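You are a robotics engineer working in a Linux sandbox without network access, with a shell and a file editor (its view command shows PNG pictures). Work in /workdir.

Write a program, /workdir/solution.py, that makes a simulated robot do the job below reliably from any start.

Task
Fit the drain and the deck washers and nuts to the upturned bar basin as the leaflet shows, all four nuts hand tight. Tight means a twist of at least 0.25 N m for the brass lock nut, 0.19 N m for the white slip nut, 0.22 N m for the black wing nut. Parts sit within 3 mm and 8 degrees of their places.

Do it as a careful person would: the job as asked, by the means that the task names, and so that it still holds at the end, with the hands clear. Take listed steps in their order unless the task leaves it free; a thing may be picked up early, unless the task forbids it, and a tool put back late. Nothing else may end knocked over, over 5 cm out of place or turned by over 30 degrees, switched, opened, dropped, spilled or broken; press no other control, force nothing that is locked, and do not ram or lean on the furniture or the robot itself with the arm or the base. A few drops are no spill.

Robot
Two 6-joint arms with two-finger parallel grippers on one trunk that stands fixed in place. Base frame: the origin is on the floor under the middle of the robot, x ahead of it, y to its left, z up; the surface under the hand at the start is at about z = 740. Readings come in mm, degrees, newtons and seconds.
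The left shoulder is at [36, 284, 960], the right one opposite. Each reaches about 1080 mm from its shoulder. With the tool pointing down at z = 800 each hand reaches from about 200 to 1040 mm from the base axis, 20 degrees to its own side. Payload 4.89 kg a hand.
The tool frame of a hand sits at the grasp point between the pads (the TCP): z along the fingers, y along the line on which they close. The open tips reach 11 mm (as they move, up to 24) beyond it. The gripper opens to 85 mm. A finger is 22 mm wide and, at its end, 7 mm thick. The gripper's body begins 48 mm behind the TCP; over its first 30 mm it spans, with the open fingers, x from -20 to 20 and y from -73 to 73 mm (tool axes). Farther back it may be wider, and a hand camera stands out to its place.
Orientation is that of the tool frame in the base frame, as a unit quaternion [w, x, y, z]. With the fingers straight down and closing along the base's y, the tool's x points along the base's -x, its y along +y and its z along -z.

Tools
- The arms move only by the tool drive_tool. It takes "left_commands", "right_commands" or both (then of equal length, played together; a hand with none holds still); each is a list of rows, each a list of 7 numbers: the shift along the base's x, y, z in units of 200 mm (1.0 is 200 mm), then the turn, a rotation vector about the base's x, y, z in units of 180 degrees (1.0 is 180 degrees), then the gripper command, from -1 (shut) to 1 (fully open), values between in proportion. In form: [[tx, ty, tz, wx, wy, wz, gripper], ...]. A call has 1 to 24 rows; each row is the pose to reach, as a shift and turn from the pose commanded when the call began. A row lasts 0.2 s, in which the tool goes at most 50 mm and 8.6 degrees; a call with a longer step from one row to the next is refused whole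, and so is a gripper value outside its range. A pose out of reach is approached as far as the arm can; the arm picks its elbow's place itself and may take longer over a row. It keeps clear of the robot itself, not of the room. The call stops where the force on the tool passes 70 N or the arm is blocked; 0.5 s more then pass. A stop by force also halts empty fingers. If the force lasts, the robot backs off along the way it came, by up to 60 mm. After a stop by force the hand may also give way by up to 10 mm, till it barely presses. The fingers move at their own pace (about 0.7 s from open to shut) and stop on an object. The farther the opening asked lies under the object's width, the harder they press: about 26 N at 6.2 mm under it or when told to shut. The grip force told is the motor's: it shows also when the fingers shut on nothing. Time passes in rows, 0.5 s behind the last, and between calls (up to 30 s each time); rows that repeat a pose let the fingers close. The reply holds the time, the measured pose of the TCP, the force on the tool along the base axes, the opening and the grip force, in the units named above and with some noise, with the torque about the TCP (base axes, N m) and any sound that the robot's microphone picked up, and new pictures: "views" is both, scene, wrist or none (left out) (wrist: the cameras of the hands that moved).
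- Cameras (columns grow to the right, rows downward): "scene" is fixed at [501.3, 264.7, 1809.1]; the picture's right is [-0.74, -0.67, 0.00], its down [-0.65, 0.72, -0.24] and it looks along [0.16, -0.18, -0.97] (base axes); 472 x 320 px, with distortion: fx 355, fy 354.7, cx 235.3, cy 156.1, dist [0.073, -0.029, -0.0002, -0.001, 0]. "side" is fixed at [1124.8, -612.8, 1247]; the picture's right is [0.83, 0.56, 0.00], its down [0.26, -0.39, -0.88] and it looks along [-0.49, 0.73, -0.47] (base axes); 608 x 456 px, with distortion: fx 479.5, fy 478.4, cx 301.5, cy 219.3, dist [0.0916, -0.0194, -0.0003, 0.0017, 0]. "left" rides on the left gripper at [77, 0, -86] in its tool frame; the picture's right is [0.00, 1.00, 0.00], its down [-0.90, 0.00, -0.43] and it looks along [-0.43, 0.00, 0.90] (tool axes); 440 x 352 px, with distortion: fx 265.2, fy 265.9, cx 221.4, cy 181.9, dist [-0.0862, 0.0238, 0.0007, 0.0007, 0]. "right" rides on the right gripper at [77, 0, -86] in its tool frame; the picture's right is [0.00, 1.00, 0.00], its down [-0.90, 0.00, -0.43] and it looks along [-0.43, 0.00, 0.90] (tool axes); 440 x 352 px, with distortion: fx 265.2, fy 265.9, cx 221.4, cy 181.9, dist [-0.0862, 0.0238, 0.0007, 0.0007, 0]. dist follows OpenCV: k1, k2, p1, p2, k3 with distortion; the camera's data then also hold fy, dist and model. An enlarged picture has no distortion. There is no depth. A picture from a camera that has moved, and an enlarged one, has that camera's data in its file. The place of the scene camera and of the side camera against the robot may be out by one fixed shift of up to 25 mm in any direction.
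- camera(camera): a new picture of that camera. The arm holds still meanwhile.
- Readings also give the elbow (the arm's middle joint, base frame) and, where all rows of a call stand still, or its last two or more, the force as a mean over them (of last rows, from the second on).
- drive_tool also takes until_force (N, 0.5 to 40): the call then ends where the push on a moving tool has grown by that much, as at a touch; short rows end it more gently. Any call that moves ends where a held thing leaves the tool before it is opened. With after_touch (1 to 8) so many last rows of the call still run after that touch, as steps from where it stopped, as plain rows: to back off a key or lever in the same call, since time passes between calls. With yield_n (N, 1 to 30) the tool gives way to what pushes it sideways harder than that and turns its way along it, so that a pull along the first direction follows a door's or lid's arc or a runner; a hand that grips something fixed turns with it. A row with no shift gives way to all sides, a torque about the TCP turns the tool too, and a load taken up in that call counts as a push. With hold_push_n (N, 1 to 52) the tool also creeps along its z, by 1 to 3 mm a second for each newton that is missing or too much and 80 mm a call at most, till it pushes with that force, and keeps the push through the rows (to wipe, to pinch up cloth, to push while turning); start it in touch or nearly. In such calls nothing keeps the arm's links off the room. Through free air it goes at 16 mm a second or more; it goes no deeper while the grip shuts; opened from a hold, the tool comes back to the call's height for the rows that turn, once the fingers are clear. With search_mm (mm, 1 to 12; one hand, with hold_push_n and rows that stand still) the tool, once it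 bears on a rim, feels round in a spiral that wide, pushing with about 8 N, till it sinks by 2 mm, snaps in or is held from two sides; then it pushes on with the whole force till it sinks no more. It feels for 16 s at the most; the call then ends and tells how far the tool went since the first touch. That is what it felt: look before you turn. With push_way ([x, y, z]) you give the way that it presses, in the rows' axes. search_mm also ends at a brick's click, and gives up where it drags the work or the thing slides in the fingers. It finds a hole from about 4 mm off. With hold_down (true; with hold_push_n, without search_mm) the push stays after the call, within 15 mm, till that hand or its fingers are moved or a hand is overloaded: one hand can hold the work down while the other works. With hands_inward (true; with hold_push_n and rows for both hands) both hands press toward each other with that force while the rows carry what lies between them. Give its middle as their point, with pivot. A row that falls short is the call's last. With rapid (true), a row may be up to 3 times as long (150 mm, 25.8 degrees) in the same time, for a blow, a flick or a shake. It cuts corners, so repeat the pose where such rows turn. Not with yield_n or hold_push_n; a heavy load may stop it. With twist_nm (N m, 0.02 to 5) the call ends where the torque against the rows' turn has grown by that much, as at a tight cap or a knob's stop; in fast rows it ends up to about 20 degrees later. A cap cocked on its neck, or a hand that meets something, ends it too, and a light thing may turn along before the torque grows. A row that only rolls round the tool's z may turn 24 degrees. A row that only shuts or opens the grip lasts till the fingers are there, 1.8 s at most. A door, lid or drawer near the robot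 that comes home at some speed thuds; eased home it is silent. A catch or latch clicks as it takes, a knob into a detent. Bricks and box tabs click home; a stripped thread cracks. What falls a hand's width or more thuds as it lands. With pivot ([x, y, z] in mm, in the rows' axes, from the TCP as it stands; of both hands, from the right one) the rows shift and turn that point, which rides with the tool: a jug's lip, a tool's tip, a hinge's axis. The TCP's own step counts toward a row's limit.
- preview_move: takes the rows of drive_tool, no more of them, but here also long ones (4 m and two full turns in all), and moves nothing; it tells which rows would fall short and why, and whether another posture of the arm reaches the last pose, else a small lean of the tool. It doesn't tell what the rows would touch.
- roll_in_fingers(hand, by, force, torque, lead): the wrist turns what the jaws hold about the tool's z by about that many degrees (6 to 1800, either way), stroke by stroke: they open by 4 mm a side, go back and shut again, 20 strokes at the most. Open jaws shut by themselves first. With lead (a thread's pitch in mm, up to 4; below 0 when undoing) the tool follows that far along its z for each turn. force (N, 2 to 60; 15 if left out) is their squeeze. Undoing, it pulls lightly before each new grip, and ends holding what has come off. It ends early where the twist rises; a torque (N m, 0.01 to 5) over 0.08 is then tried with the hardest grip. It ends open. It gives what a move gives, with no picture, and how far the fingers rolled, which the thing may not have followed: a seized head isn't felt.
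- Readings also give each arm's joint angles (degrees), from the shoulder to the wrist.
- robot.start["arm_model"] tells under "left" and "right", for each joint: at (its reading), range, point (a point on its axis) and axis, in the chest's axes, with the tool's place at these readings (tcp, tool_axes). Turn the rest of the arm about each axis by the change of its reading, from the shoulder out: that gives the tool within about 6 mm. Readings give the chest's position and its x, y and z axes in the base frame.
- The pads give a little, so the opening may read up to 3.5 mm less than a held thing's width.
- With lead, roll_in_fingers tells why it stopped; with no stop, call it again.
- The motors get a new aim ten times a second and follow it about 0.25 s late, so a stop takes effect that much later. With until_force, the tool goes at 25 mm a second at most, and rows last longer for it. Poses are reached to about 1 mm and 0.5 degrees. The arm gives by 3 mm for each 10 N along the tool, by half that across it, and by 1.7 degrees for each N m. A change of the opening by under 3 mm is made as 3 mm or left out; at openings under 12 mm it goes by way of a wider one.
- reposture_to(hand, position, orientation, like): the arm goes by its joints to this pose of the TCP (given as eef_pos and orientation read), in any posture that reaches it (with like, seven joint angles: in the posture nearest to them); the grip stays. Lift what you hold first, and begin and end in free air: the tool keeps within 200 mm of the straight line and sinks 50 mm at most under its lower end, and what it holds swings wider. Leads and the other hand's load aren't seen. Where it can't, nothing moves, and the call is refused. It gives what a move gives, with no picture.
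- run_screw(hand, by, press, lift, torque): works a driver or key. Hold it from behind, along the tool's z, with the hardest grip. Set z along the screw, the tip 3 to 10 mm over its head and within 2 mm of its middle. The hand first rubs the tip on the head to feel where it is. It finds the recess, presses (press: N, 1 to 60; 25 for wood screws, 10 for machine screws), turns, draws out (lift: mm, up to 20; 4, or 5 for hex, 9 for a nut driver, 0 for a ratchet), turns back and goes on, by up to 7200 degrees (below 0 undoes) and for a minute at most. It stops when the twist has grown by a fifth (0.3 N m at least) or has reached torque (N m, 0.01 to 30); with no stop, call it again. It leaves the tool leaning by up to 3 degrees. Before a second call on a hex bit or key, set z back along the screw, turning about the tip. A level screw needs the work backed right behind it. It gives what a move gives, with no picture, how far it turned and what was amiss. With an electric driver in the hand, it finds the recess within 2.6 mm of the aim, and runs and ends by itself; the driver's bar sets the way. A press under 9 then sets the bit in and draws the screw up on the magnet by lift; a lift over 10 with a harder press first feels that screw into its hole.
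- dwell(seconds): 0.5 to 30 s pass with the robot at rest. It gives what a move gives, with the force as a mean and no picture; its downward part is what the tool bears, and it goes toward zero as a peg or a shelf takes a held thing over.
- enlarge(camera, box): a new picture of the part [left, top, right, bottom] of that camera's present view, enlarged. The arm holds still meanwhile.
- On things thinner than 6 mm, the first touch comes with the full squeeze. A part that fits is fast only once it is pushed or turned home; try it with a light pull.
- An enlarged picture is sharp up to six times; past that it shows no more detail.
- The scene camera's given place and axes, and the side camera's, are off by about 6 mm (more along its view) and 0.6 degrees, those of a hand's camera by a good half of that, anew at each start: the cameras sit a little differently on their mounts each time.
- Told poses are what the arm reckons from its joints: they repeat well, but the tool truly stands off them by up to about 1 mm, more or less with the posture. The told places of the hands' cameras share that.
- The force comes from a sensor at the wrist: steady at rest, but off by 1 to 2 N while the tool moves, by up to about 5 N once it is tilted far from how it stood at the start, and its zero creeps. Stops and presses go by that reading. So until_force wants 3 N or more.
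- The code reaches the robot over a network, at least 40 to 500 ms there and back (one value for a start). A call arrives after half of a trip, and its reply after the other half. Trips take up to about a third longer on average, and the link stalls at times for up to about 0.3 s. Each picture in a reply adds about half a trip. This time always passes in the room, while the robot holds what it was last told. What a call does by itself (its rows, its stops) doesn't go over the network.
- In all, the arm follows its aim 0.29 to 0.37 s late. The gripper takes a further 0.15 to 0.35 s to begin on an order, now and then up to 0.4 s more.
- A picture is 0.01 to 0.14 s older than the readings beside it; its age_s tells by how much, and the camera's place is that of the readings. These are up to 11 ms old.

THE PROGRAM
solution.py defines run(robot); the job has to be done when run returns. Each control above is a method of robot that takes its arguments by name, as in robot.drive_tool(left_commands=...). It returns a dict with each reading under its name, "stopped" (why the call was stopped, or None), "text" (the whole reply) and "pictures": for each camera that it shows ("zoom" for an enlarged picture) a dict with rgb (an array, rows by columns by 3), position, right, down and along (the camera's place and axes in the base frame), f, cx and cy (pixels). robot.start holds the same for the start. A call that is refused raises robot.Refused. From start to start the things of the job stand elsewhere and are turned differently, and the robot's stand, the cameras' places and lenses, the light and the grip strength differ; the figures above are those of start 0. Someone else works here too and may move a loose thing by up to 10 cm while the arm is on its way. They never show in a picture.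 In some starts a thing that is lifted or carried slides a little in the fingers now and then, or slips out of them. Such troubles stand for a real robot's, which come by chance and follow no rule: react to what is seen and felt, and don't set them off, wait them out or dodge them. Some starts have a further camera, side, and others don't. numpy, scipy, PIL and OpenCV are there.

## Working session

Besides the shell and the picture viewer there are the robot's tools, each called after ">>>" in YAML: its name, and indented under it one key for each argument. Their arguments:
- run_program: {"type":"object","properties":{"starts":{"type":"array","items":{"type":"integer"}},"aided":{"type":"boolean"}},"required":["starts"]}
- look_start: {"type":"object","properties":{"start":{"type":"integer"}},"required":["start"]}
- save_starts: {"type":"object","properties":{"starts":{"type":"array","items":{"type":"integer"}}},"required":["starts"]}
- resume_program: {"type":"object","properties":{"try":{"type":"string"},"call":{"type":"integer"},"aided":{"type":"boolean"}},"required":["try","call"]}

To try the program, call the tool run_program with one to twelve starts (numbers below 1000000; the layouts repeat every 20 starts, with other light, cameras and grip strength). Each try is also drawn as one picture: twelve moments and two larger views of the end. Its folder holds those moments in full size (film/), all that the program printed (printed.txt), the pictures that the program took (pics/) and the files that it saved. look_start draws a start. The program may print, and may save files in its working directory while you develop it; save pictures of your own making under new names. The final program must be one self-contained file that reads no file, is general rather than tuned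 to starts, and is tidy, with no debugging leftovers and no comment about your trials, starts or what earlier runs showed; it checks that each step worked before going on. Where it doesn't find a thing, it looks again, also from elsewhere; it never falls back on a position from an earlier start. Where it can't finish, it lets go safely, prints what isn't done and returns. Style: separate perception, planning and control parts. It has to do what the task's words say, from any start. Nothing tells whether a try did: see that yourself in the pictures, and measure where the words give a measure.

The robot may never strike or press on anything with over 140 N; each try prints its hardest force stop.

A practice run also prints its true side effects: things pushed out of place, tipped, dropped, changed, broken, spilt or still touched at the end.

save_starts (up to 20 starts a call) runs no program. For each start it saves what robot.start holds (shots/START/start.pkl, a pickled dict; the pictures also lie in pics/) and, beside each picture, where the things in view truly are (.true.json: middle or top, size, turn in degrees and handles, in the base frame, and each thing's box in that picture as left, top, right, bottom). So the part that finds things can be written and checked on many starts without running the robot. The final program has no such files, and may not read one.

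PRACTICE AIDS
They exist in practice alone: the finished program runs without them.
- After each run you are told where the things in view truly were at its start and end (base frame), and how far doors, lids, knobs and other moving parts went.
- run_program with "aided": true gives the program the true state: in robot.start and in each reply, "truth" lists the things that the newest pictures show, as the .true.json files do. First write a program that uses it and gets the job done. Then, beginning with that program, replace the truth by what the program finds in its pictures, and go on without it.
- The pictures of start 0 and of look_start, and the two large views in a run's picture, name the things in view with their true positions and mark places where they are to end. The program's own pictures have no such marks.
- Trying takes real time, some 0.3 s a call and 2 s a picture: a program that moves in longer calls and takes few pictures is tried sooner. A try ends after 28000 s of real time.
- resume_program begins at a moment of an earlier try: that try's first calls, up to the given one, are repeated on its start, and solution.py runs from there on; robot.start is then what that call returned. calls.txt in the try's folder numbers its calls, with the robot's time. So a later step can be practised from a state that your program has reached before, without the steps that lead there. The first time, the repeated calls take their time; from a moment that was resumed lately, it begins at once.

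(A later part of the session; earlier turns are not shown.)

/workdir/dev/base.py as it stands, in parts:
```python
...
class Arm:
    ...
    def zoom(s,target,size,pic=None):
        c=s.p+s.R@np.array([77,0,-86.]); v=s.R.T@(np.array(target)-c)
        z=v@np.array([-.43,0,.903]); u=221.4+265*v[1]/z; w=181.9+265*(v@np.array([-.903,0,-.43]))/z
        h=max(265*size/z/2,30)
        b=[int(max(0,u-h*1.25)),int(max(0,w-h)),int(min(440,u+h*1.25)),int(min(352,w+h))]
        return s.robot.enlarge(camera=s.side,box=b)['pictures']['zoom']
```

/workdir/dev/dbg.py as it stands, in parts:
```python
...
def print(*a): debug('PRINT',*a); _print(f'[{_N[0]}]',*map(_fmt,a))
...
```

```bash
cd /workdir; sed -n 1480,1860p solution.py
```

```text
            self._route(arm, Pose(place, tool_axes(0.0)))

    def arms_by_nearness(self, point):
        return sorted(self.arms, key=lambda arm: flat_distance(arm.kinematics.base, point))

    def wide_look(self, point, height=10.0):
        """A wide picture of the table round a point, and the arm that took it; or None."""
        target = np.r_[point[:2], self.scene.floor + height]
        arms = sorted(self.arms_by_nearness(target), key=lambda arm: arm.held is not None)
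        for arm, pitch, yaw in product(arms, (0.0, 8.0, 16.0, 24.0, 32.0), (0.0, 25.0, -25.0)):
            pose = hand_at(target, tool_axes(yaw, pitch), WIDE_AIM)
            if arm.kinematics.reaches([pose]) and self.scene.clearance([pose], arm.points()) > 22.0:
                self.travel(arm, pose)
                if arm.held is None and arm.asked_gap < FULL_GAP:
                    arm.set_gap(FULL_GAP)
                return arm, arm.snap(WIDE_BOX)
        return None

    def scan(self, point, height=10.0):
        """Look over the table round a point, and bring the scene up to date with what is there."""
        look = self.wide_look(point, height)
        if look is None:
            return
        arm, view = look
        scene = self.scene
        self.table.enter(view)
        kinds = [kind for kind in PART_COUNTS if self.unfitted(kind)] + ([] if scene.drain else [DRAIN, SHANK])
        spots = [spot for spot in find_parts(view, scene.floor, kinds)
                 if all(ring_distance(other, spot[0].centre[None])[0] > 8.0 for other in scene.fitted)]
        for known in scene.loose + self.posts:
            again = [spot for spot in spots for ring in spot
                     if ring.kind is known.kind and flat_distance(ring.centre, known.centre) < 9.0]
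            if again and known.level and known.support > 0.6:
                spots.remove(again[0])
            elif known in scene.loose and not known.toppled and view.shows(view.outline(known)[0], 6.0).all() \
                    and sees(scene, arm.pose, known):
                scene.loose.remove(known)
                spots += [] if again else [[known]]
        for spot in spots:
            self.confirm(arm, spot)
        earlier = self.glances.setdefault(tuple(point[:2]), view)
        if earlier is not view and np.linalg.norm(earlier.told.p - view.told.p) < 15.0:
            earlier.correct(arm.correction)
            self.inspect_changes(earlier, view)

    def confirm(self, arm, guesses):
        """Tell from a closer picture which of these rings is at a spot, and enter it in the scene.
        Where it does not plainly lie level, its whole outline decides."""
        view = arm.look_at(guesses[0].centre, guesses[0].kind.radius + 24.0)
        rings = [measure_ring(view, guess, 10.0, 4.0, 15.0 if len(guess.kind.edges) > 1 else 0.01) for guess in guesses]
        rings = [ring for ring in filter(None, rings) if ring.support > (0.7 if ring.kind is TAILPIECE else 0.55)]
        if not any(ring.support > 0.8 and self.scene.usual_level(ring) for ring in rings):
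            place = self.scene.ground(guesses[0].middle) + 4.0 * UP
            whole = [find_resting(view, guess.kind, place, 18.0) for guess in guesses if guess.kind in PART_COUNTS]
            whole = [ring for ring in filter(None, whole) if ring.support > 0.62]
            rings = whole + [ring for ring in rings if not (ring.kind.flange and ring.kind in [w.kind for w in whole])]
        self.enter(arm, view, rings)

    def enter(self, arm, view, rings):
        """Enter in the scene the clearest of the rings that a thing in this view may be.  Gives it, or None."""
        rings = [ring for ring in rings if ring.kind not in PART_COUNTS or self.scene.may_hold(ring)]
        if not rings:
            return None
        ring = max(rings, key=lambda r: r.support)
        things = self.scene.loose if ring.kind in PART_COUNTS else self.posts
        things[:] = [other for other in things
                     if other.kind is not ring.kind or flat_distance(other.middle, ring.middle) > 25.0] + [ring]
        if ring.kind.wings and not ring.toppled:
            ring.wings = wing_heading(view, ring)[0]
        if arm.correction.any():
            self.settle(view, ring)
        else:
            self.uncorrected.append((arm, view, ring))
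            if ring.kind.rail and all(flat_distance(other.centre, ring.centre) > 20.0 for other, _ in self.scene.rails):
                self.scene.rails.append((ring, rail_heading(view, ring)))
        return ring

    def settle(self, view, ring):
        """Lay a ring flat at its usual level, along its line of sight, if it was seen near that."""
        level = self.scene.usual_level(ring)
        if level is not None:
            ring.centre, ring.axis = view.on_level([view.project(ring.centre)], level)[0], UP

    def inspect_changes(self, before, after):
        """While a part is missing, look at what has newly turned up between two wide pictures."""
        known = [after.project(ring.middle) for ring in self.scene.loose + self.scene.fitted]
        pixels = new_spots(before, after, self.scene.floor + 10.0) if self.missing() else []
        for pixel in [pixel for pixel in pixels if all(np.linalg.norm(pixel - other) > 18.0 for other in known)][:3]:
            if self.missing():
                self.inspect(self.scene.ground_seen(after, pixel), self.missing(), by_size(150.0, 50.0))

    def inspect(self, place, kinds, yaws):
        """Look straight down on a place, from two sides if need be, for a part of these kinds,
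        however it may lie.  Gives it, or None."""
        mark = Ring(SHANK, place + 20.0 * UP)
        looks = ((arm, pose) for arm in self.arms_by_nearness(place) for pose in
                 looking_poses(self.scene, arm.kinematics, mark, arm.points(), yaws, [(55.0, 0.0, 150.0)]))
        for arm, pose in islice(looks, 2):
            self.travel(arm, pose)
            view = arm.look_at(mark.centre, 30.0 + max(max(kind.radius, kind.height / 2) for kind in kinds))
            rings = filter(None, [find_resting(view, kind, place + 2.0 * UP, 35.0) for kind in kinds])
            if ring := self.enter(arm, view, list(rings)):
                return ring
        return None

    def unfitted(self, kind):
        return PART_COUNTS[kind] - sum(ring.kind is kind for ring in self.scene.fitted)

    def missing(self):
        known = self.scene.loose + [arm.held for arm in self.arms if arm.held is not None]
        return [kind for kind in PART_COUNTS if sum(ring.kind is kind for ring in known) < self.unfitted(kind)]

    def search(self, near):
        """Look for the parts that are missing, first round the given point and then everywhere.
        One that fell near a post may lean against that."""
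        def nearest(points):
            return sorted(points, key=lambda point: flat_distance(point, near))

        for post in [self.scene.drain] + self.scene.shanks:
            if self.missing() and flat_distance(post.centre, near) < 100.0:
                self.inspect(self.scene.ground(post.centre), self.missing(), by_size(150.0, 50.0))
        around = [near[:2] + 100.0 * direction(yaw)[:2] for yaw in (90.0, 0.0, -90.0, 180.0)]
        patches = nearest(PATCHES)
        for point in nearest(self.glances)[:3] + patches[:3] + around + patches[3:] + nearest(MORE_PATCHES):
            if not self.missing():
                return
            self.scan(point)

    def place_basin(self):
        """Take a drain and two shanks that stand as they do on the basin, if such were seen."""
        drains, shanks = ([ring for ring in self.posts if ring.kind is kind] for kind in (DRAIN, SHANK))
        for drain, pair in product(drains, combinations(shanks, 2)):
            sides = [flat_distance(a.centre, b.centre) for a, b in combinations((drain, *pair), 2)]
            if np.allclose(sides, [np.hypot(SHANK_U, SHANK_V)] * 2 + [2 * SHANK_V], rtol=0.0, atol=15.0):
                self.scene.drain, self.scene.shanks, self.posts = drain, list(pair), []
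                return

    def place_leaflet(self):
        """The leaflet is the broad thing that covers the table behind the basin."""
        cells = self.table.cells.reshape(-1, 3)
        ahead, aside = (cells - self.scene.drain.centre)[:, :2].T
        behind = (self.scene.distances(cells) > 20.0) & (ahead > 100.0) & (np.abs(aside) < 380.0)
        patch = self.table.covered_patch(behind.reshape(self.table.seen.shape))
        if patch is not None:
            front = patch[patch[:, 0] < patch[:, 0].min() + 90.0]
            self.scene.leaflet = (front[:, 0].min(), front[:, 1].min(), front[:, 1].max())

    def find_basin(self):
        """Look round each post that was seen for those that were not, and then everywhere."""
        def looks():
            for post in sorted(self.posts, key=lambda ring: -ring.support)[:3]:
                for kind, yaw in product((SHANK,) if post.kind is DRAIN else (DRAIN, SHANK), (90.0, 180.0, -90.0, 0.0)):
                    yield post.centre + 130.0 * direction(yaw), kind.height

        for point, height in chain(looks(), product(MORE_PATCHES, [SHANK.height]), looks()):
            if self.scene.drain:
                return
            self.scan(point, height)
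            self.place_basin()
        if not self.scene.drain:
            raise Trouble("the basin was not found")

    def survey(self):
        """Find the basin, the leaflet and all the parts."""
        for patch in PATCHES:
            self.scan(patch)
            self.place_basin()
        self.find_basin()
        self.place_leaflet()
        self.scene.loose = [ring for ring in self.scene.loose if self.scene.may_hold(ring)]
        for patch in MORE_PATCHES:
            if self.missing():
                self.scan(patch)

    def calibrate(self, arm):
        """Find how the hand's camera sits on its mount, from several views of one ring."""
        def merit(ring):
            return ring.support - abs(flat_distance(ring.centre, arm.kinematics.base) - 600.0) / 1000.0

        rings = [ring for ring in self.scene.loose if ring.kind in (DECK_WASHER, SLIP_NUT, RED_RING, GASKET, WING_NUT)
                 and ring.level] + [self.scene.drain]
        for leeway, guess in product((0.0, 30.0, 90.0), sorted(rings, key=merit, reverse=True)):
            poses = calibration_poses(self.scene, arm.kinematics, guess, arm.points(), leeway)
            if poses is None:
                continue
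            views, found = [], []
            for pose in poses:
                self.travel(arm, pose)
                view = arm.look_at(guess.centre, guess.kind.edges[0] + 14.0)
                ring = measure_ring(view, Ring(guess.kind, guess.centre), 16.0, 20.0)
                if ring is None:
                    break
                views.append(view)
                found.append(ring)
            else:
                correction, centre, miss = calibrate_camera(views, found, self.scene.floor + guess.kind.lying_height)
                if miss < 1.3:
                    self.apply_correction(arm, correction)
                    return
        raise Trouble(f"the {arm.side} camera could not be calibrated")

    def apply_correction(self, arm, correction):
        """Correct a camera, and with it the places of the things that it has seen so far."""
        arm.correction = correction
        for _, view, ring in (entry for entry in self.uncorrected if entry[0] is arm):
            local = view.camera.to_local(ring.centre)
            view.correct(correction)
            ring.centre = view.camera.to_base(local)
            self.settle(view, ring)

    def close_stations(self, ring, arms):
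        """Go to up to three poses from which one of these arms sees a ring from close by.  Gives that arm at each."""
        looks = ((arm, pose) for arm in arms for pose in looking_poses(
            self.scene, arm.kinematics, ring, arm.points(), [wrap(arm.aim.yaw + turn) for turn in by_size(150.0, 50.0)]))
        for arm, pose in islice(looks, 3):
            self.travel(arm, pose)
            yield arm

    def close_look(self, ring, arms, level_doubt, tilt_doubt, any_tint=False):
        """The ring as one of these arms sees it from close by, or None."""
        for arm in self.close_stations(ring, arms):
            view = arm.look_at(ring.centre, ring.kind.edges[0] + 14.0)
            seen = measure_ring(view, ring, 12.0, level_doubt, tilt_doubt, any_tint)
            if seen is not None and seen.support > 0.5:
                if ring.kind.wings:
                    seen.wings = wing_heading(view, seen)[0]
                return seen
        return None

    def refind_basin(self):
        """Look where the basin stands now, and move there what is known of it."""
        scene = self.scene
        caps = [scene.cap_of(post) for post in [scene.drain] + scene.shanks]
        sightings = []
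        for cap in caps:
            look = self.wide_look(cap.centre, min(150.0, cap.centre[2] - scene.floor))
            rings = find_rings(look[1], Ring(cap.kind, cap.centre), 130.0, 3, 2.0, 0.01) if look else []
            sightings.append([ring.centre for ring in rings])
        move = match_layout([cap.centre for cap in caps], sightings)
        if move is None:
            raise Trouble("the basin was not found again")
        if any(flat_distance(move.to_base(cap.centre), cap.centre) > 4.0 for cap in caps):
            for ring in [scene.drain] + scene.shanks + scene.fitted:
                ring.centre = move.to_base(ring.centre)


class Handler(Workbench):
    """Takes parts up and puts them down."""

    def __init__(self, robot):
        super().__init__(robot)
        self.failed_grasps = {kind: [] for kind in PART_COUNTS}

    def grasps(self, parts, pitches=PITCHES, cramped=False):
        """Ways to take one of these parts, by the order of the pitches: the part, the arm and the grasp."""
        for pitch, ring in product(pitches, parts):
            for arm in self.arms_by_nearness(ring.centre):
                grasp = plan_grasp(self.scene, arm.kinematics, ring, pitch, self.failed_grasps[ring.kind], cramped)
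                if grasp:
                    yield ring, arm, grasp

    def take(self, ring, arm, grasp):
        """Look at a part from close by, grip it and lift it."""
        kind = ring.kind
        arm.set_gap(grasp.opening)
        self.travel(arm, grasp_pose(ring, grasp.yaw, grasp.pitch).shifted(HOVER * approach(ring)))
        self.failed_grasps[kind].append(grasp)
        self.scene.loose.remove(ring)
        arm.lost_at = ring.middle
        if ring.level:
            seen = measure_ring(arm.look_at(ring.centre, kind.radius + 16.0), ring, 12.0, 2.0, 10.0)
            if seen is None:
                raise Trouble(f"the {kind.name} is not where it was")
            ring = Ring(kind, seen.centre, seen.axis if seen.tilt > 4.0 else UP)
        pose = grasp_pose(ring, grasp.yaw, grasp.pitch)
        try:
            self.close_on(arm, ring, pose, grasp)
        finally:
            if arm.held is None:
                arm.set_gap(grasp.opening)
                arm.move(pose.shifted(HOVER * approach(ring)), 15.0)
        arm.lost_at = None
        self.failed_grasps[kind].clear()

    def close_on(self, arm, ring, pose, grasp):
        """Lower the open fingers round a part by feel, grip it, and see that it comes up with them."""
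        kind, way = ring.kind, approach(ring)
        arm.move(pose.shifted((HOVER if ring.toppled else 32.0) * way))
        bottom = pose.shifted((-2.5 if goes_to_ground(kind, grasp.pitch) else 0.0) * way)
        met = arm.feel(pose.shifted((5.0 + grasp.shallow) * way), 5.0, 4.0) or arm.feel(bottom, 3.0, 1.0)
        if met and (arm.pose.p - pose.p) @ way > (11.5 if ring.toppled else max(2.0, grasp.shallow + 0.5)):
            raise Trouble(f"the fingers met something on their way to the {kind.name}")
        arm.set_gap(kind.width - 8.0)
        if not arm.grips(kind):
            raise Trouble(f"the fingers missed the {kind.name}")
        arm.held = Ring(kind, arm.pose.to_local(ring.centre), ring.axis @ arm.pose.R)
        arm.move(pose.shifted(35.0 * UP), 20.0)
        if not ring.toppled:
            self.check_hold(arm)

    def check_hold(self, arm):
        """Measure how the part sits in the fingers.  Gives whether it showed there."""
        kind = arm.held.kind
        view = arm.look_at(arm.holding().centre, kind.radius + 12.0)
        seen = measure_ring(view, arm.holding(), 8.0, 2.0, 8.0, any_tint=True)
        if seen is not None:
            arm.held = Ring(kind, arm.pose.to_local(seen.centre), seen.axis @ arm.pose.R)
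        return seen is not None

    def let_go(self, arm):
        ring, arm.held = arm.held, None
        arm.set_gap(max(arm.gap, ring.kind.width) + 9.0)

    def suitable(self, ring, suits):
        """Whether a part may be left so: a toppled one must be free to be tipped up."""
        if ring.toppled:
            return any(rights(ring, grasp.yaw, grasp.pitch) for _, _, grasp in self.grasps([ring], TIPPING_PITCHES))
        return suits(ring)

    def put_down(self, arm, suits=lambda ring: True):
        """Put the held part on a free place that suits."""
        kind = arm.held.kind
        ways = (way for place in free_places(self.scene, self.table, kind, arm.pose.p)
                for way in set_down_poses(self.scene, arm.kinematics, arm.held, arm.points(), place))
        ring, pose = next((way for way in islice(ways, 200) if self.suitable(way[0], suits)), (None, None))
        if ring is None:
            raise Trouble(f"there is no room to put the {kind.name} down")
        self.travel(arm, pose.shifted(40.0 * UP))
        arm.feel(pose.shifted(12.0 * UP), 4.0, 4.0) or arm.feel(pose.shifted(-8.0 * UP), 3.5, 1.25)
        self.let_go(arm)
        self.scene.loose.append(ring)
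        arm.move(arm.aim.shifted((25.0 + max(kind.radius, kind.height / 2)) * UP), 20.0)

    def any_grasp(self, ring, cramped=False):
        """The part, an arm and a grasp that will do to move the part; or None."""
        if ring.toppled:
            choices = self.grasps([ring], TIPPING_PITCHES + PITCHES, cramped)
            return min(choices, key=lambda choice: choice[2].cost, default=None)
        steep = CORNER_PITCHES if ring.kind.thin or ring.kind.offset else ()
        return next(self.grasps([ring], PITCHES + steep, cramped), None)

    def look_again(self, ring):
        """A part as it shows from straight above; or None.  One that was just
        laid on its side points the way that it was laid."""
        self.scene.loose.remove(ring)
        across = [wrap(heading(ring.axis) + turn) for turn in (90.0, -90.0, 0.0, 180.0)]
        seen = self.inspect(self.scene.ground(ring.middle), [ring.kind], across)
        if seen and seen.lying and ring.lying and not ring.support and seen.axis @ ring.axis < 0.0:
            seen.centre, seen.axis = seen.foot, -seen.axis
        return seen

    def move_aside(self, ring, suits=lambda ring: True):
        """Take a part to a free place, unless a new look shows that it suits where it is.  A toppled
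        one is tipped by a quarter turn on the way, if there is room for that."""
        if not ring.level or not self.any_grasp(ring):
            ring = self.look_again(ring)
            if ring is None or ring.level and suits(ring):
                return
        choice = self.any_grasp(ring) or self.any_grasp(ring, cramped=True)
        if choice is None:
            raise Trouble(f"no way was found to take the {ring.kind.name}")
        self.take(*choice)
        self.put_down(choice[1], suits)


class Fitter(Handler):
    """Does the steps of the leaflet."""
    ATTEMPTS = 10

    def __init__(self, robot):
        super().__init__(robot)
        self.placed = {}        # for each step, the part that has been put on
        self.done = []

    def post_of(self, step):
        """What the part is lowered on to."""
        if step.post is SHANK:
            return self.scene.shanks[step.shank]
        return next(ring for ring in [self.scene.drain] + self.scene.fitted if ring.kind is step.post)

    def choose(self, step, parts):
```

```bash
cd /workdir; sed -n 1860,2200p solution.py
```

```text
    def choose(self, step, parts):
        """One of these parts, the arm that can take it to its place, and the grasp; or None."""
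        post = self.post_of(step)
        parts = sorted((ring for ring in parts if ring.level and not self.scene.burden_on(ring)),
                       key=lambda ring: flat_distance(ring.centre, post.centre))
        for ring, arm, grasp in self.grasps(parts):
            if plan_seat(self.scene, arm.kinematics, as_gripped(ring.kind, grasp.pitch), post, step):
                return ring, arm, grasp
        return None

    def make_way(self, step, parts):
        """Move what hinders the taking of these parts, or else one of them to where it can be taken."""
        def hinders(other, ring, way):
            self.scene.loose.remove(other)
            helps = way(ring)
            self.scene.loose.append(other)
            return helps and not way(ring) and self.any_grasp(other)

        def clear_of(ring):
            return lambda moved: flat_distance(moved.middle, ring.middle) > 110.0

        for way in (lambda ring: self.choose(step, [ring]), self.any_grasp):
            for ring, other in product(parts, list(self.scene.loose)):
                if other is not ring and flat_distance(ring.middle, other.middle) < 130.0 and hinders(other, ring, way):
                    return self.move_aside(other, clear_of(ring))
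        ring = next(filter(self.any_grasp, parts), parts[0])
        burden = self.scene.burden_on(ring) if ring.level else None
        if burden:
            return self.move_aside(burden, clear_of(ring))
        return self.move_aside(ring, lambda moved: self.choose(step, [moved]))

    def fetch(self, step):
        """Find a part for this step and take it.  Gives the arm that holds it.  A part next to the
        post goes first, since it would be in the way of another."""
        def parts():
            found = [ring for ring in self.scene.loose if ring.kind is step.kind]
            return [ring for ring in found if flat_distance(ring.middle, post) < 110.0] or found

        near = post = self.post_of(step).centre
        for _ in range(self.ATTEMPTS):
            for _ in range(2):
                if not parts():
                    self.search(near)
            if not parts():
                raise Missing(f"the {step.kind.name} was not found")
            near, before = (self.choose(step, parts()) or parts())[0].middle, list(self.scene.loose)
            self.scan(near)
            if not unchanged(before, self.scene.loose):
                self.search(near)
            elif choice := self.choose(step, parts()):
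                self.take(*choice)
                return choice[1]
            else:
                self.make_way(step, parts())
        raise Trouble(f"the {step.kind.name} could not be taken")

    def line_up(self, arm, step, post):
        """Bring the held part over its post.  Gives the yaw and the lowest height for its foot."""
        plan = plan_seat(self.scene, arm.kinematics, arm.held, post, step)
        if plan is None:
            self.put_down(arm)
            raise Trouble(f"the {step.kind.name} can't be put on as it was held")
        yaw, low = plan
        self.travel(arm, sighting_pose(self.scene, arm.kinematics, arm.held, post, step, yaw))
        seen = measure_ring(arm.look_at(post.centre, post.kind.edges[0] + 14.0), post, 12.0, 0.3)
        if seen is None:
            self.refind_basin()
            raise Trouble(f"the {post.kind.name} was not where it had been")
        post.centre = np.r_[seen.centre[:2], post.centre[2]]
        if not self.check_hold(arm):
            self.put_down(arm)
            raise Trouble(f"the {step.kind.name} has shifted in the fingers")
        arm.move(over_post(self.scene, arm.held, post, step.entry + 18.0, yaw))
        arm.move(over_post(self.scene, arm.held, post, step.entry + 5.0, yaw))
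        return yaw, low

    def lower(self, arm, step, post, yaw, low):
        """Take the held part down its post by feel, rubbing it over what it catches on.
        Gives whether it went far enough."""
        past = 4.0 if step.kind.offset or low < step.seat + 1.0 else 0.0
        goal = over_post(self.scene, arm.held, post, low - past, yaw)
        for _ in range(4):
            touched = arm.feel(goal, 3.5, 1.25)
            if not touched or arm.holding().foot[2] - self.scene.floor <= step.carry:
                return True
            arm.push_down(5.0, 2, search_mm=2.5)
            if arm.aim.p[2] < goal.p[2] + 1.0:
                return True
            goal = arm.aim.shifted((goal.p[2] - arm.aim.p[2]) * UP)
        return False

    def as_put_on(self, step):
        """The part as it rests on its post: on its seat or, if it is a nut, on the start of the thread."""
        height = step.seat + step.kind.height + (THREAD_LENGTH if step.twist else 0.0)
        return Ring(step.kind, np.r_[self.post_of(step).centre[:2], self.scene.floor + height])

    def note_put_on(self, step):
        self.placed[step] = self.as_put_on(step)
        self.scene.fitted.append(self.placed[step])

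    def put_on(self, arm, step):
        post = self.post_of(step)
        yaw, low = self.line_up(arm, step, post)
        top = over_post(self.scene, arm.held, post, step.entry + 18.0, yaw).p[2]
        went_on = self.lower(arm, step, post, yaw, low)
        if went_on:
            self.let_go(arm)
            self.note_put_on(step)
        arm.move(arm.aim.shifted((top - arm.aim.p[2]) * UP), 20.0)
        if not went_on:
            raise Trouble(f"the {step.kind.name} did not go on")

    def seen_on_post(self, step):
        """The step's part, if a close look shows it on its post; else None."""
        guess, post, arms = self.as_put_on(step), self.post_of(step), self.last_used_first()
        if step.post is SHANK or guess.centre[2] > post.centre[2]:
            seen = self.close_look(guess, arms, 6.0, 10.0)
        else:
            top = min(post.centre[2], guess.centre[2] + 26.0)
            views = (arm.look_at(guess.centre, guess.kind.radius + 18.0) for arm in self.close_stations(post, arms))
            seen = next(filter(None, (ring_round_post(view, guess, top) for view in views)), None)
        there = seen and flat_distance(seen.centre, guess.centre) < 8.0 and seen.centre[2] > guess.centre[2] - 6.0
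        return seen if there else None

    def take_off(self, step):
        """Start over with a part that does not sit right: lift it off its post, or count it as lost."""
        seen = self.seen_on_post(step)
        self.scene.fitted.remove(self.placed.pop(step))
        if seen and (choice := self.any_grasp(seen)):
            self.scene.loose.append(seen)
            self.take(*choice)
        elif seen:
            self.note_put_on(step)

    def sight(self, step, arms):
        """Look at the top of what stands on the step's post.  Gives that ring as it is seen."""
        cap = self.scene.cap_of(self.post_of(step))
        seen = self.close_look(cap, arms, 3.0, 5.0 if len(cap.kind.edges) > 1 else 0.01, any_tint=True)
        if seen is None:
            self.refind_basin()
            raise Trouble(f"the {cap.kind.name} is not to be seen in its place")
        return seen

    def last_used_first(self):
        return sorted(self.arms, key=lambda arm: -arm.aim.p[0])

    def press_home(self, step):
        """Press on the part with the finger tips, harder while it stands too high, unless it is a
        nut.  Gives how far over its seat it then stands."""
        ring = self.placed[step]
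        seat = self.scene.floor + step.seat + ring.kind.height
        for pitch, arm in product(TURNING_PITCHES, self.last_used_first()):
            yaw = plan_touch(self.scene, arm.kinematics, ring, pitch, arm.aim.yaw)
            if yaw is not None:
                break
        else:
            raise Trouble(f"no hand can touch the {ring.kind.name}")
        ring.centre = np.r_[self.sight(step, [arm]).centre[:2], seat]
        pose = touch_pose(ring, yaw, pitch)
        above = pose.shifted(12.0 * UP)
        standoff = above.shifted(-45.0 * pose.R[:, 2])
        arm.set_gap(ring.kind.touch)
        self.travel(arm, standoff)
        arm.feel(above, 4.0, 3.0) or arm.feel(pose.shifted(-3.5 * UP), 4.0, 1.25)
        for force in () if step.twist else (10.0, 20.0, 30.0, 42.0):
            if arm.pose.p[2] - pose.p[2] > 0.8:
                arm.push_down(force)
        error = arm.pose.p[2] - pose.p[2]
        ring.centre = ring.centre + max(0.0, error) * UP
        arm.ease_off(20.0)
        arm.move(standoff, 20.0)
        return error

    def turn(self, arm, strokes, nut, step, start, by, rate, **options):
        """Turn the gripped nut by this angle, following its thread.  Gives the yaw reached and
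        whether something ended the turn."""
        def top_after(angle):
            sunk = angle * THREAD_PITCH / 360.0
            return np.r_[nut.centre[:2], max(nut.centre[2] + sunk, self.scene.floor + step.seat + nut.kind.height)]

        count = int(np.ceil(abs(by) / rate))
        stopped = arm.follow([strokes.pose(top_after(angle), start + angle)
                              for angle in by * np.arange(1, count + 1) / count], **options)
        done = by / 2 + wrap(arm.aim.yaw - start - by / 2)
        nut.centre = top_after(done)
        return start + done, stopped is not None

    def free_twists(self, arm, strokes, nut, yaw):
        """What the wrist reads along a stroke with the fingers open: the yaws, and a twist for each."""
        yaws = np.linspace(strokes.last, strokes.first, 7 if strokes.pitch else 3)
        twists = []
        for goal in yaws:
            yaw = self.swing(arm, strokes, nut, yaw, goal)
            twists.append(arm.twist_about(nut.centre))
        return yaws, np.array(twists)

    def swing(self, arm, strokes, nut, start, end):
        """Take the open hand round the nut to another yaw."""
        count = int(np.ceil(abs(end - start) / strokes.rate))
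        if abs(end - start) > 1.0:
            arm.move_through([strokes.pose(nut.centre, yaw) for yaw in np.linspace(start, end, count + 1)[1:]])
        return end

    def stroke(self, arm, strokes, nut, step, yaw, free, twists, careful):
        """One forward stroke with the nut gripped: fast while it turns freely, and by small steps
        once it resists.  The twists that it bears are added to the list.  Gives the yaw reached."""
        creep = arm.twist_about(nut.centre) - np.interp(yaw, *free)
        arm.set_gap(nut.kind.width - 8.0)
        gripped, stiff = arm.grips(nut.kind), careful
        while gripped and yaw > strokes.last + 2.0 and not tight(twists, step):
            if stiff:
                yaw = self.turn(arm, strokes, nut, step, yaw, -3.5, 3.5)[0]
                twists.append(arm.twist_about(nut.centre) - np.interp(yaw, *free) - creep)
            else:
                drift = free[1][free[0] < yaw].max() - np.interp(yaw, *free)
                yaw, stiff = self.turn(arm, strokes, nut, step, yaw, strokes.last - yaw, min(strokes.rate, 12.0),
                                       twist_nm=0.18 + max(0.0, drift))
        arm.set_gap(strokes.opening)
        if not gripped:
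            raise Trouble(f"the fingers missed the {nut.kind.name}")
        return yaw

    def screw_down(self, step):
        """Turn the nut, stroke by stroke, until it bears well over the twist at which it is tight."""
        nut = self.placed[step]
        for pitch, arm in product(TURNING_PITCHES, self.last_used_first()):
            strokes = plan_strokes(self.scene, arm.kinematics, nut, step, pitch)
            if strokes:
                break
        else:
            raise Trouble(f"no hand can turn the {nut.kind.name}")
        seen = self.sight(step, [arm])
        nut.centre = np.r_[seen.centre[:2], seen.centre[2] if seen.kind is nut.kind else nut.centre[2]]
        start = strokes.first - ((strokes.first - seen.wings) % 180.0 if nut.kind is WING_NUT else 0.0)
        yaw = (strokes.first + strokes.last) / 2
        pose = strokes.pose(nut.centre, yaw)
        arm.set_gap(strokes.opening)
        self.travel(arm, pose.shifted(-45.0 * pose.R[:, 2]))
        arm.creep(pose)
        twists, turns = [0.0], 0.0
        try:
            free = self.free_twists(arm, strokes, nut, yaw)
            yaw = strokes.first
            while turns < 9.0 and not tight(twists, step):
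                self.swing(arm, strokes, nut, yaw, start)
                yaw = self.stroke(arm, strokes, nut, step, start, free, twists, turns > 6.0)
                turns += (start - yaw) / 360.0
                start = strokes.first
        finally:
            arm.move(arm.aim.shifted(-45.0 * arm.aim.R[:, 2]), 15.0)
        if not tight(twists, step):
            raise Trouble(f"the {nut.kind.name} did not get tight")

    def secure(self, step):
        """Screw or press the part home, and check that it sits where it belongs."""
        ring = self.placed[step]
        if step.twist:
            self.screw_down(step)
        if ring.kind.touch:
            error = self.press_home(step)
        else:
            seen = self.sight(step, self.last_used_first())
            error = max(abs(seen.centre[2] - ring.centre[2]) - 1.0, seen.tilt / 3.0)
        if abs(error) > SEAT_TOLERANCE:
            raise Trouble(f"the {ring.kind.name} is {abs(error):.1f} mm off its seat")
        if ring.kind in (GASKET, RED_RING) and not self.seen_on_post(step):
            raise Trouble(f"the {ring.kind.name} is not to be seen round the drain")

    def recover(self, step):
        """Bring what is known up to date after a trouble.  A part that was lost over its post may
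        have gone on to it."""
        for arm in self.arms:
            if arm.bumped_at is not None:
                near, arm.bumped_at = arm.bumped_at, None
                self.refind_basin()
                self.scan(near)
            if arm.lost_at is not None:
                near, arm.lost_at = arm.lost_at, None
                if flat_distance(near, self.post_of(step).centre) < 30.0 and self.seen_on_post(step):
                    self.note_put_on(step)
                else:
                    self.search(near)

    def fit(self, step):
        """Do one step of the leaflet, over again where it fails."""
        checks = 0
        for _ in range(self.ATTEMPTS):
            try:
                self.recover(step)
                if checks >= 2 and not step.twist:
                    checks = 0
                    self.take_off(step)
                if step not in self.placed:
                    holder = next((arm for arm in self.arms if arm.held is not None), None)
                    if holder is not None and holder.held.kind is not step.kind:
                        self.put_down(holder)
                        holder = None
                    self.put_on(holder or self.fetch(step), step)
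                checks += 1
                self.secure(step)
            except Missing:
                raise
            except Trouble as trouble:
                print(f"Trying again: {trouble}.")
            else:
                self.done.append(step)
                return
        raise Trouble(f"the {step.kind.name} could not be fitted")

    def withdraw(self):
        """Put down whatever is held and take the hands clear."""
        for arm in self.arms:
            with suppress(Trouble):
                if arm.held is not None:
                    self.put_down(arm)
            with suppress(Trouble):
                self.park(arm)


def tight(twists, step):
    """Whether the twists that a nut has borne make it tight.  Where the fingers slip round it
    before the twist aimed at, a smaller margin that was read many times has to do."""
    return max(twists) >= TWIST_AIM * step.twist or sum(twist > TWIST_LEAST * step.twist for twist in twists) >= 6


def run(robot):
    job = Fitter(robot)
    try:
        job.survey()
        for arm in job.arms:
            job.calibrate(arm)
        for step in LEAFLET:
            job.fit(step)
    except Exception as trouble:
        print(f"Stopping: {trouble}.")
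    job.withdraw()
    undone = [step.kind.name for step in LEAFLET if step not in job.done]
    print("Not done: " + ", ".join(undone) + "." if undone else "All parts are fitted and the four nuts are tight.")
```

```bash
cd /workdir; ls; ls tmp | head -80; ls runs | head -30; cat dev/ed.py; cat dev/build.sh; cat dev/lean.py; cat dev/lg.sh
```

```text
__pycache__
dev
pics
runs
shots
solution.py
src
src_024
src_027
src_033
src_035
src_old
start0
tmp
a.png
b.png
co1.pkl
edit1.py
final.py
o_2.5_1.0_4_12_0.txt
o_2.5_1.0_4_12_4.txt
o_b.txt
rows.pkl
sheet_scene.png
sheet_side.png
002_start0
003_start0
004_start1
005_start100
005_start101
005_start102
005_start103
005_start104
005_start105
005_start106
005_start107
005_start108
005_start109
006_start110
006_start111
006_start112
006_start113
006_start114
006_start115
006_start116
006_start117
006_start118
006_start119
007_start1
008_start1
008_start19
008_start3
009_start1
009_start19
009_start3
def sub(path,a,b,n=1):
    path='/workdir/src/'+{'h':'00_head','g':'10_geometry','v':'20_perception','p':'30_planning','c':'40_control','j':'50_job','f':'60_fitter','r':'90_run'}[path]+'.py'
    s=open(path).read(); assert a in s,(path,a); open(path,'w').write(s.replace(a,b,n))
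def between(path,a,b,new):
    path='/workdir/src/'+{'h':'00_head','g':'10_geometry','v':'20_perception','p':'30_planning','c':'40_control','j':'50_job','f':'60_fitter','r':'90_run'}[path]+'.py'
    s=open(path).read(); i=s.index(a); j=s.index(b,i) if b else len(s); open(path,'w').write(s[:i]+new+s[j:])
#!/bin/bash
# usage: build.sh X.py [state.pkl]
cd /workdir; cat src/[0-8]*.py dev/dbg.py dev/$1 > solution.py
if [ -n "$2" ]; then echo "STATE='$(base64 -w0 $2)'" >> solution.py; python3 -c "
import pickle;print('resume at call',pickle.load(open('$2','rb'))['n'])"; fi
python3 -m py_compile solution.py
# test: parts let go off the axis over their posts
def run(robot):
    job = make(robot)
    if not job.scene.drain: job.survey()
    for arm in job.arms:
        if not arm.correction.any(): job.calibrate(arm)
    lower=job.lower; seen=set(); rng=np.random.default_rng(int(abs(robot.start['left_eef_pos'][2])*10))
    if 'STATE' in globals(): seen={len(job.done)}
    def lower2(self,arm,step,post,yaw,low):
        i=LEAFLET.index(step)
        if i not in seen and i in (0,2,4,5,6,7,8,9):
            off=rng.uniform(0.5,1.6)*step.kind.radius*direction(rng.uniform(0,360))+rng.uniform(10,30)*UP
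            try: arm.move(arm.aim.shifted(off[2]*UP)); arm.creep(arm.aim.shifted(off*[1,1,0]))
            except Trouble: pass
            seen.add(i); held=arm.held; arm.held=None; arm.set_gap(arm.gap+8); arm.set_gap(arm.gap); arm.lost_at=arm.pose.to_base(held.centre)
            raise Trouble(f'test slip {step.kind.name} {off}')
        return lower(arm,step,post,yaw,low)
    Fitter.lower=lower2
    try:
        for i,step in enumerate(LEAFLET): 
            if step not in job.done: save_state(job,f'step{i}'); job.fit(step)
        print('ALL DONE')
    except Trouble as t: print('Stopping',t)
    job.withdraw()
#!/bin/bash
# usage: lg.sh RUN FROM TO
awk -v a=$2 -v b=$3 '{n=substr($1,2)+0} n>=a&&n<=b' /workdir/runs/$1/log.txt | grep -v "twist\|free\|STATE\|resting\|confirm.*) ()" | sed 's/np.float64//g; s/ F \[.*gap/ gap/; s/stopped in row.*asked.*//' | cut -c1-${4:-170}
```

```bash
cd /workdir; ls runs/002_start0/pics runs/003_start0/pics runs/004_start1/pics | head -80; cat dev/dbg.py; ls runs/040_start502 runs/040_start504 runs/040_start506 runs/040_start508 runs/040_start511 runs/040_start514 | grep -v "^pics\|^film"
```

```text
runs/002_start0/pics:
000_left.json
000_left.png
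000_right.json
000_right.png
000_scene.json
000_scene.png
000_side.json
000_side.png
001_zoom.json
001_zoom.png
002_left.json
002_left.png
003_zoom.json
003_zoom.png
004_zoom.json
004_zoom.png
005_zoom.json
005_zoom.png
006_zoom.json
006_zoom.png
007_zoom.json
007_zoom.png
008_zoom.json
008_zoom.png

runs/003_start0/pics:
000_left.json
000_left.png
000_right.json
000_right.png
000_scene.json
000_scene.png
000_side.json
000_side.png
005_zoom.json
005_zoom.png
009_zoom.json
009_zoom.png
014_zoom.json
014_zoom.png
019_zoom.json
019_zoom.png
024_zoom.json
024_zoom.png
030_zoom.json
030_zoom.png
035_zoom.json
035_zoom.png
040_zoom.json
040_zoom.png
044_zoom.json
044_zoom.png
051_zoom.json
051_zoom.png
056_zoom.json
056_zoom.png
061_zoom.json
061_zoom.png
066_zoom.json
066_zoom.png
071_zoom.json
071_zoom.png
076_zoom.json
076_zoom.png
081_zoom.json
081_zoom.png
086_zoom.json
086_zoom.png
091_zoom.json
091_zoom.png
095_zoom.json
095_zoom.png
100_zoom.json
100_zoom.png

runs/004_start1/pics:
000_left.json
000_left.png
000_right.json

import pickle, base64, time, io
np.set_printoptions(precision=1,suppress=True,linewidth=220)
def _fmt(a):
    if isinstance(a,(float,np.floating)): return f'{a:.2f}'
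    if isinstance(a,(tuple,list)): return '('+', '.join(_fmt(x) for x in a)+')'
    return str(a)
_N=[0,0.0]; _LOG=[None]; _print=print
def debug(*a):
    if _LOG[0] is None: _LOG[0]=open('log.txt','w')
    _print(f'[{_N[0]} {_N[1]:.0f}s]',*map(_fmt,a),file=_LOG[0],flush=True)
def print(*a): debug('PRINT',*a); _print(f'[{_N[0]}]',*map(_fmt,a))
class Spy:
    def __init__(s,r): s.r=r; s.start=r.start; s.Refused=r.Refused; s.truth={}; s.last={}
    def __getattr__(s,n):
        f=getattr(s.r,n)
        def g(**k):
            o=f(**k); _N[0]+=1; _N[1]=o.get('time_s',_N[1]); s.last=o
            for l in o['text'].split('\n'):
                if any(w in l for w in ('sound','heard','micro','crack','thud','click')): debug('TEXT',l)
            if o.get('stopped') and not any(w in o['stopped'] for w in ('as was asked','amount asked','it sank')): debug('STOP',o['stopped'][:150],o.get('left_finger_gap'),o.get('right_finger_gap'))
            return o
        return g
_NAMED={k:v for k,v in list(globals().items()) if isinstance(v,Kind)}; _NAMED.update({f'step{i}':s for i,s in enumerate(LEAFLET)})
class _P(pickle.Pickler):
    def persistent_id(s,o):
        if isinstance(o,(Kind,Step)): return next(k for k,v in _NAMED.items() if v is o)
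        if isinstance(o,Spy): return 'robot'
        if isinstance(o,type) and globals().get(o.__name__) is o and o.__module__==Kind.__module__: return 'class '+o.__name__
def save_state(b,name):
    import zlib
    b.uncorrected=[]
    for a in b.arms: a.reply={'stopped':None}; a.lens=dict(a.lens,rgb=np.zeros(a.lens['rgb'].shape,np.uint8))
    f=io.BytesIO(); _P(f).dump(_flat(b))
    pickle.dump(dict(n=_N[0],blob=zlib.compress(f.getvalue())),open(f'state_{name}.pkl','wb')); debug('STATE',name)
def _flat(o,memo=None):
    memo={} if memo is None else memo
    if id(o) in memo: return memo[id(o)][0]
    if isinstance(o,(Kind,Step,Spy)): return o
    if type(o).__module__==Kind.__module__ and hasattr(o,'__dict__') and not isinstance(o,type):
        d={'__c':type(o).__name__}; memo[id(o)]=(d,o); d.update({k:_flat(v,memo) for k,v in o.__dict__.items()}); return d
    if isinstance(o,(list,tuple)): return type(o)(_flat(v,memo) for v in o)
    if type(o) is dict: return {k:_flat(v,memo) for k,v in o.items()}
    return o
def _unflat(o,memo):
    if id(o) in memo: return memo[id(o)]
    if type(o) is dict and '__c' in o:
        x=object.__new__(globals()[o['__c']]); memo[id(o)]=x
        x.__dict__.update({k:_unflat(v,memo) for k,v in o.items() if k!='__c'}); return x
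    if isinstance(o,(list,tuple)): return type(o)(_unflat(v,memo) for v in o)
    if type(o) is dict: return {k:_unflat(v,memo) for k,v in o.items()}
    return o
def make(robot):
    import zlib
    spy=Spy(robot)
    if 'STATE' not in globals(): return Fitter(spy)
    st=pickle.loads(base64.b64decode(STATE)); _N[0]=st['n']
    class U(pickle.Unpickler):
        def persistent_load(s,k): return spy if k=='robot' else _NAMED[k]
    flat=U(io.BytesIO(zlib.decompress(st['blob']))).load(); b=_unflat(flat,{})
    return b
def show(a,tag=''): debug(tag,'p',a.pose.p,'yaw',a.pose.yaw,'F',a.force,'T',list(a.torque),'gap',a.gap,(a.reply['stopped'] or '')[:110])
def truth(b,word): debug('TRUTH',[(t['centre'],t['yaw'],t['tilt']) for t in b.arms[0].robot.last.get('truth',[]) if word in t['name']])
def troubled(b): save_state(b,f'trouble{_N[0]}')
runs/040_start502:
calls.txt
log.txt
printed.txt
solution.py
state_step0.pkl
state_step1.pkl
state_step2.pkl
state_step3.pkl
state_step4.pkl
state_step5.pkl
state_step6.pkl
state_trouble106.pkl
state_trouble226.pkl
state_trouble356.pkl
state_trouble507.pkl
state_trouble593.pkl
state_trouble692.pkl

runs/040_start504:
calls.txt
log.txt
printed.txt
solution.py
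state_step0.pkl
state_step1.pkl
state_step2.pkl
state_step3.pkl
state_step4.pkl
state_trouble212.pkl
state_trouble240.pkl
state_trouble549.pkl
state_trouble573.pkl
state_trouble597.pkl
state_trouble621.pkl
state_trouble635.pkl
state_trouble650.pkl
state_trouble663.pkl
state_trouble668.pkl
state_trouble684.pkl
state_trouble708.pkl
state_trouble97.pkl

runs/040_start506:
calls.txt
log.txt
printed.txt
solution.py
state_step0.pkl
state_step1.pkl
state_step2.pkl
state_step3.pkl
state_step4.pkl
state_step5.pkl
state_step6.pkl
state_trouble131.pkl
state_trouble256.pkl
state_trouble573.pkl
state_trouble662.pkl
state_trouble750.pkl

runs/040_start508:
calls.txt
log.txt
printed.txt
solution.py
state_step0.pkl
state_step1.pkl
state_step2.pkl
state_step3.pkl
state_step4.pkl
state_step5.pkl
state_step6.pkl
state_step7.pkl
state_trouble100.pkl
state_trouble227.pkl
state_trouble508.pkl
state_trouble595.pkl
state_trouble680.pkl
state_trouble791.pkl

runs/040_start511:
calls.txt
log.txt
printed.txt
solution.py
state_step0.pkl
state_trouble114.pkl
state_trouble119.pkl
state_trouble123.pkl
state_trouble127.pkl
state_trouble131.pkl
state_trouble135.pkl
state_trouble139.pkl
state_trouble143.pkl
state_trouble148.pkl
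state_trouble95.pkl

runs/040_start514:
calls.txt
log.txt
printed.txt
solution.py
state_step0.pkl
state_step1.pkl
state_step2.pkl
state_step3.pkl
state_step4.pkl
state_trouble124.pkl
state_trouble247.pkl
state_trouble548.pkl
state_trouble631.pkl
state_trouble637.pkl
state_trouble643.pkl
state_trouble649.pkl
state_trouble655.pkl
state_trouble661.pkl
state_trouble667.pkl
state_trouble673.pkl
state_trouble679.pkl
```

```bash
cd /workdir; python3 -c "
from PIL import Image
import glob
fs=sorted(glob.glob('runs/002_start0/pics/*zoom.png'))
for f in fs: print(f, Image.open(f).size)
ims=[Image.open(f).convert('RGB') for f in fs]
W=max(i.size[0] for i in ims);H=max(i.size[1] for i in ims)
S=Image.new('RGB',(W*3,H*3))
for k,i in enumerate(ims): S.paste(i,((k%3)*W,(k//3)*H))
S.save('tmp/a.png'); print(S.size)
"
```

```text
runs/002_start0/pics/001_zoom.png (472, 319)
runs/002_start0/pics/003_zoom.png (440, 351)
runs/002_start0/pics/004_zoom.png (440, 351)
runs/002_start0/pics/005_zoom.png (440, 351)
runs/002_start0/pics/006_zoom.png (440, 351)
runs/002_start0/pics/007_zoom.png (440, 351)
runs/002_start0/pics/008_zoom.png (440, 351)
(1416, 1053)
```

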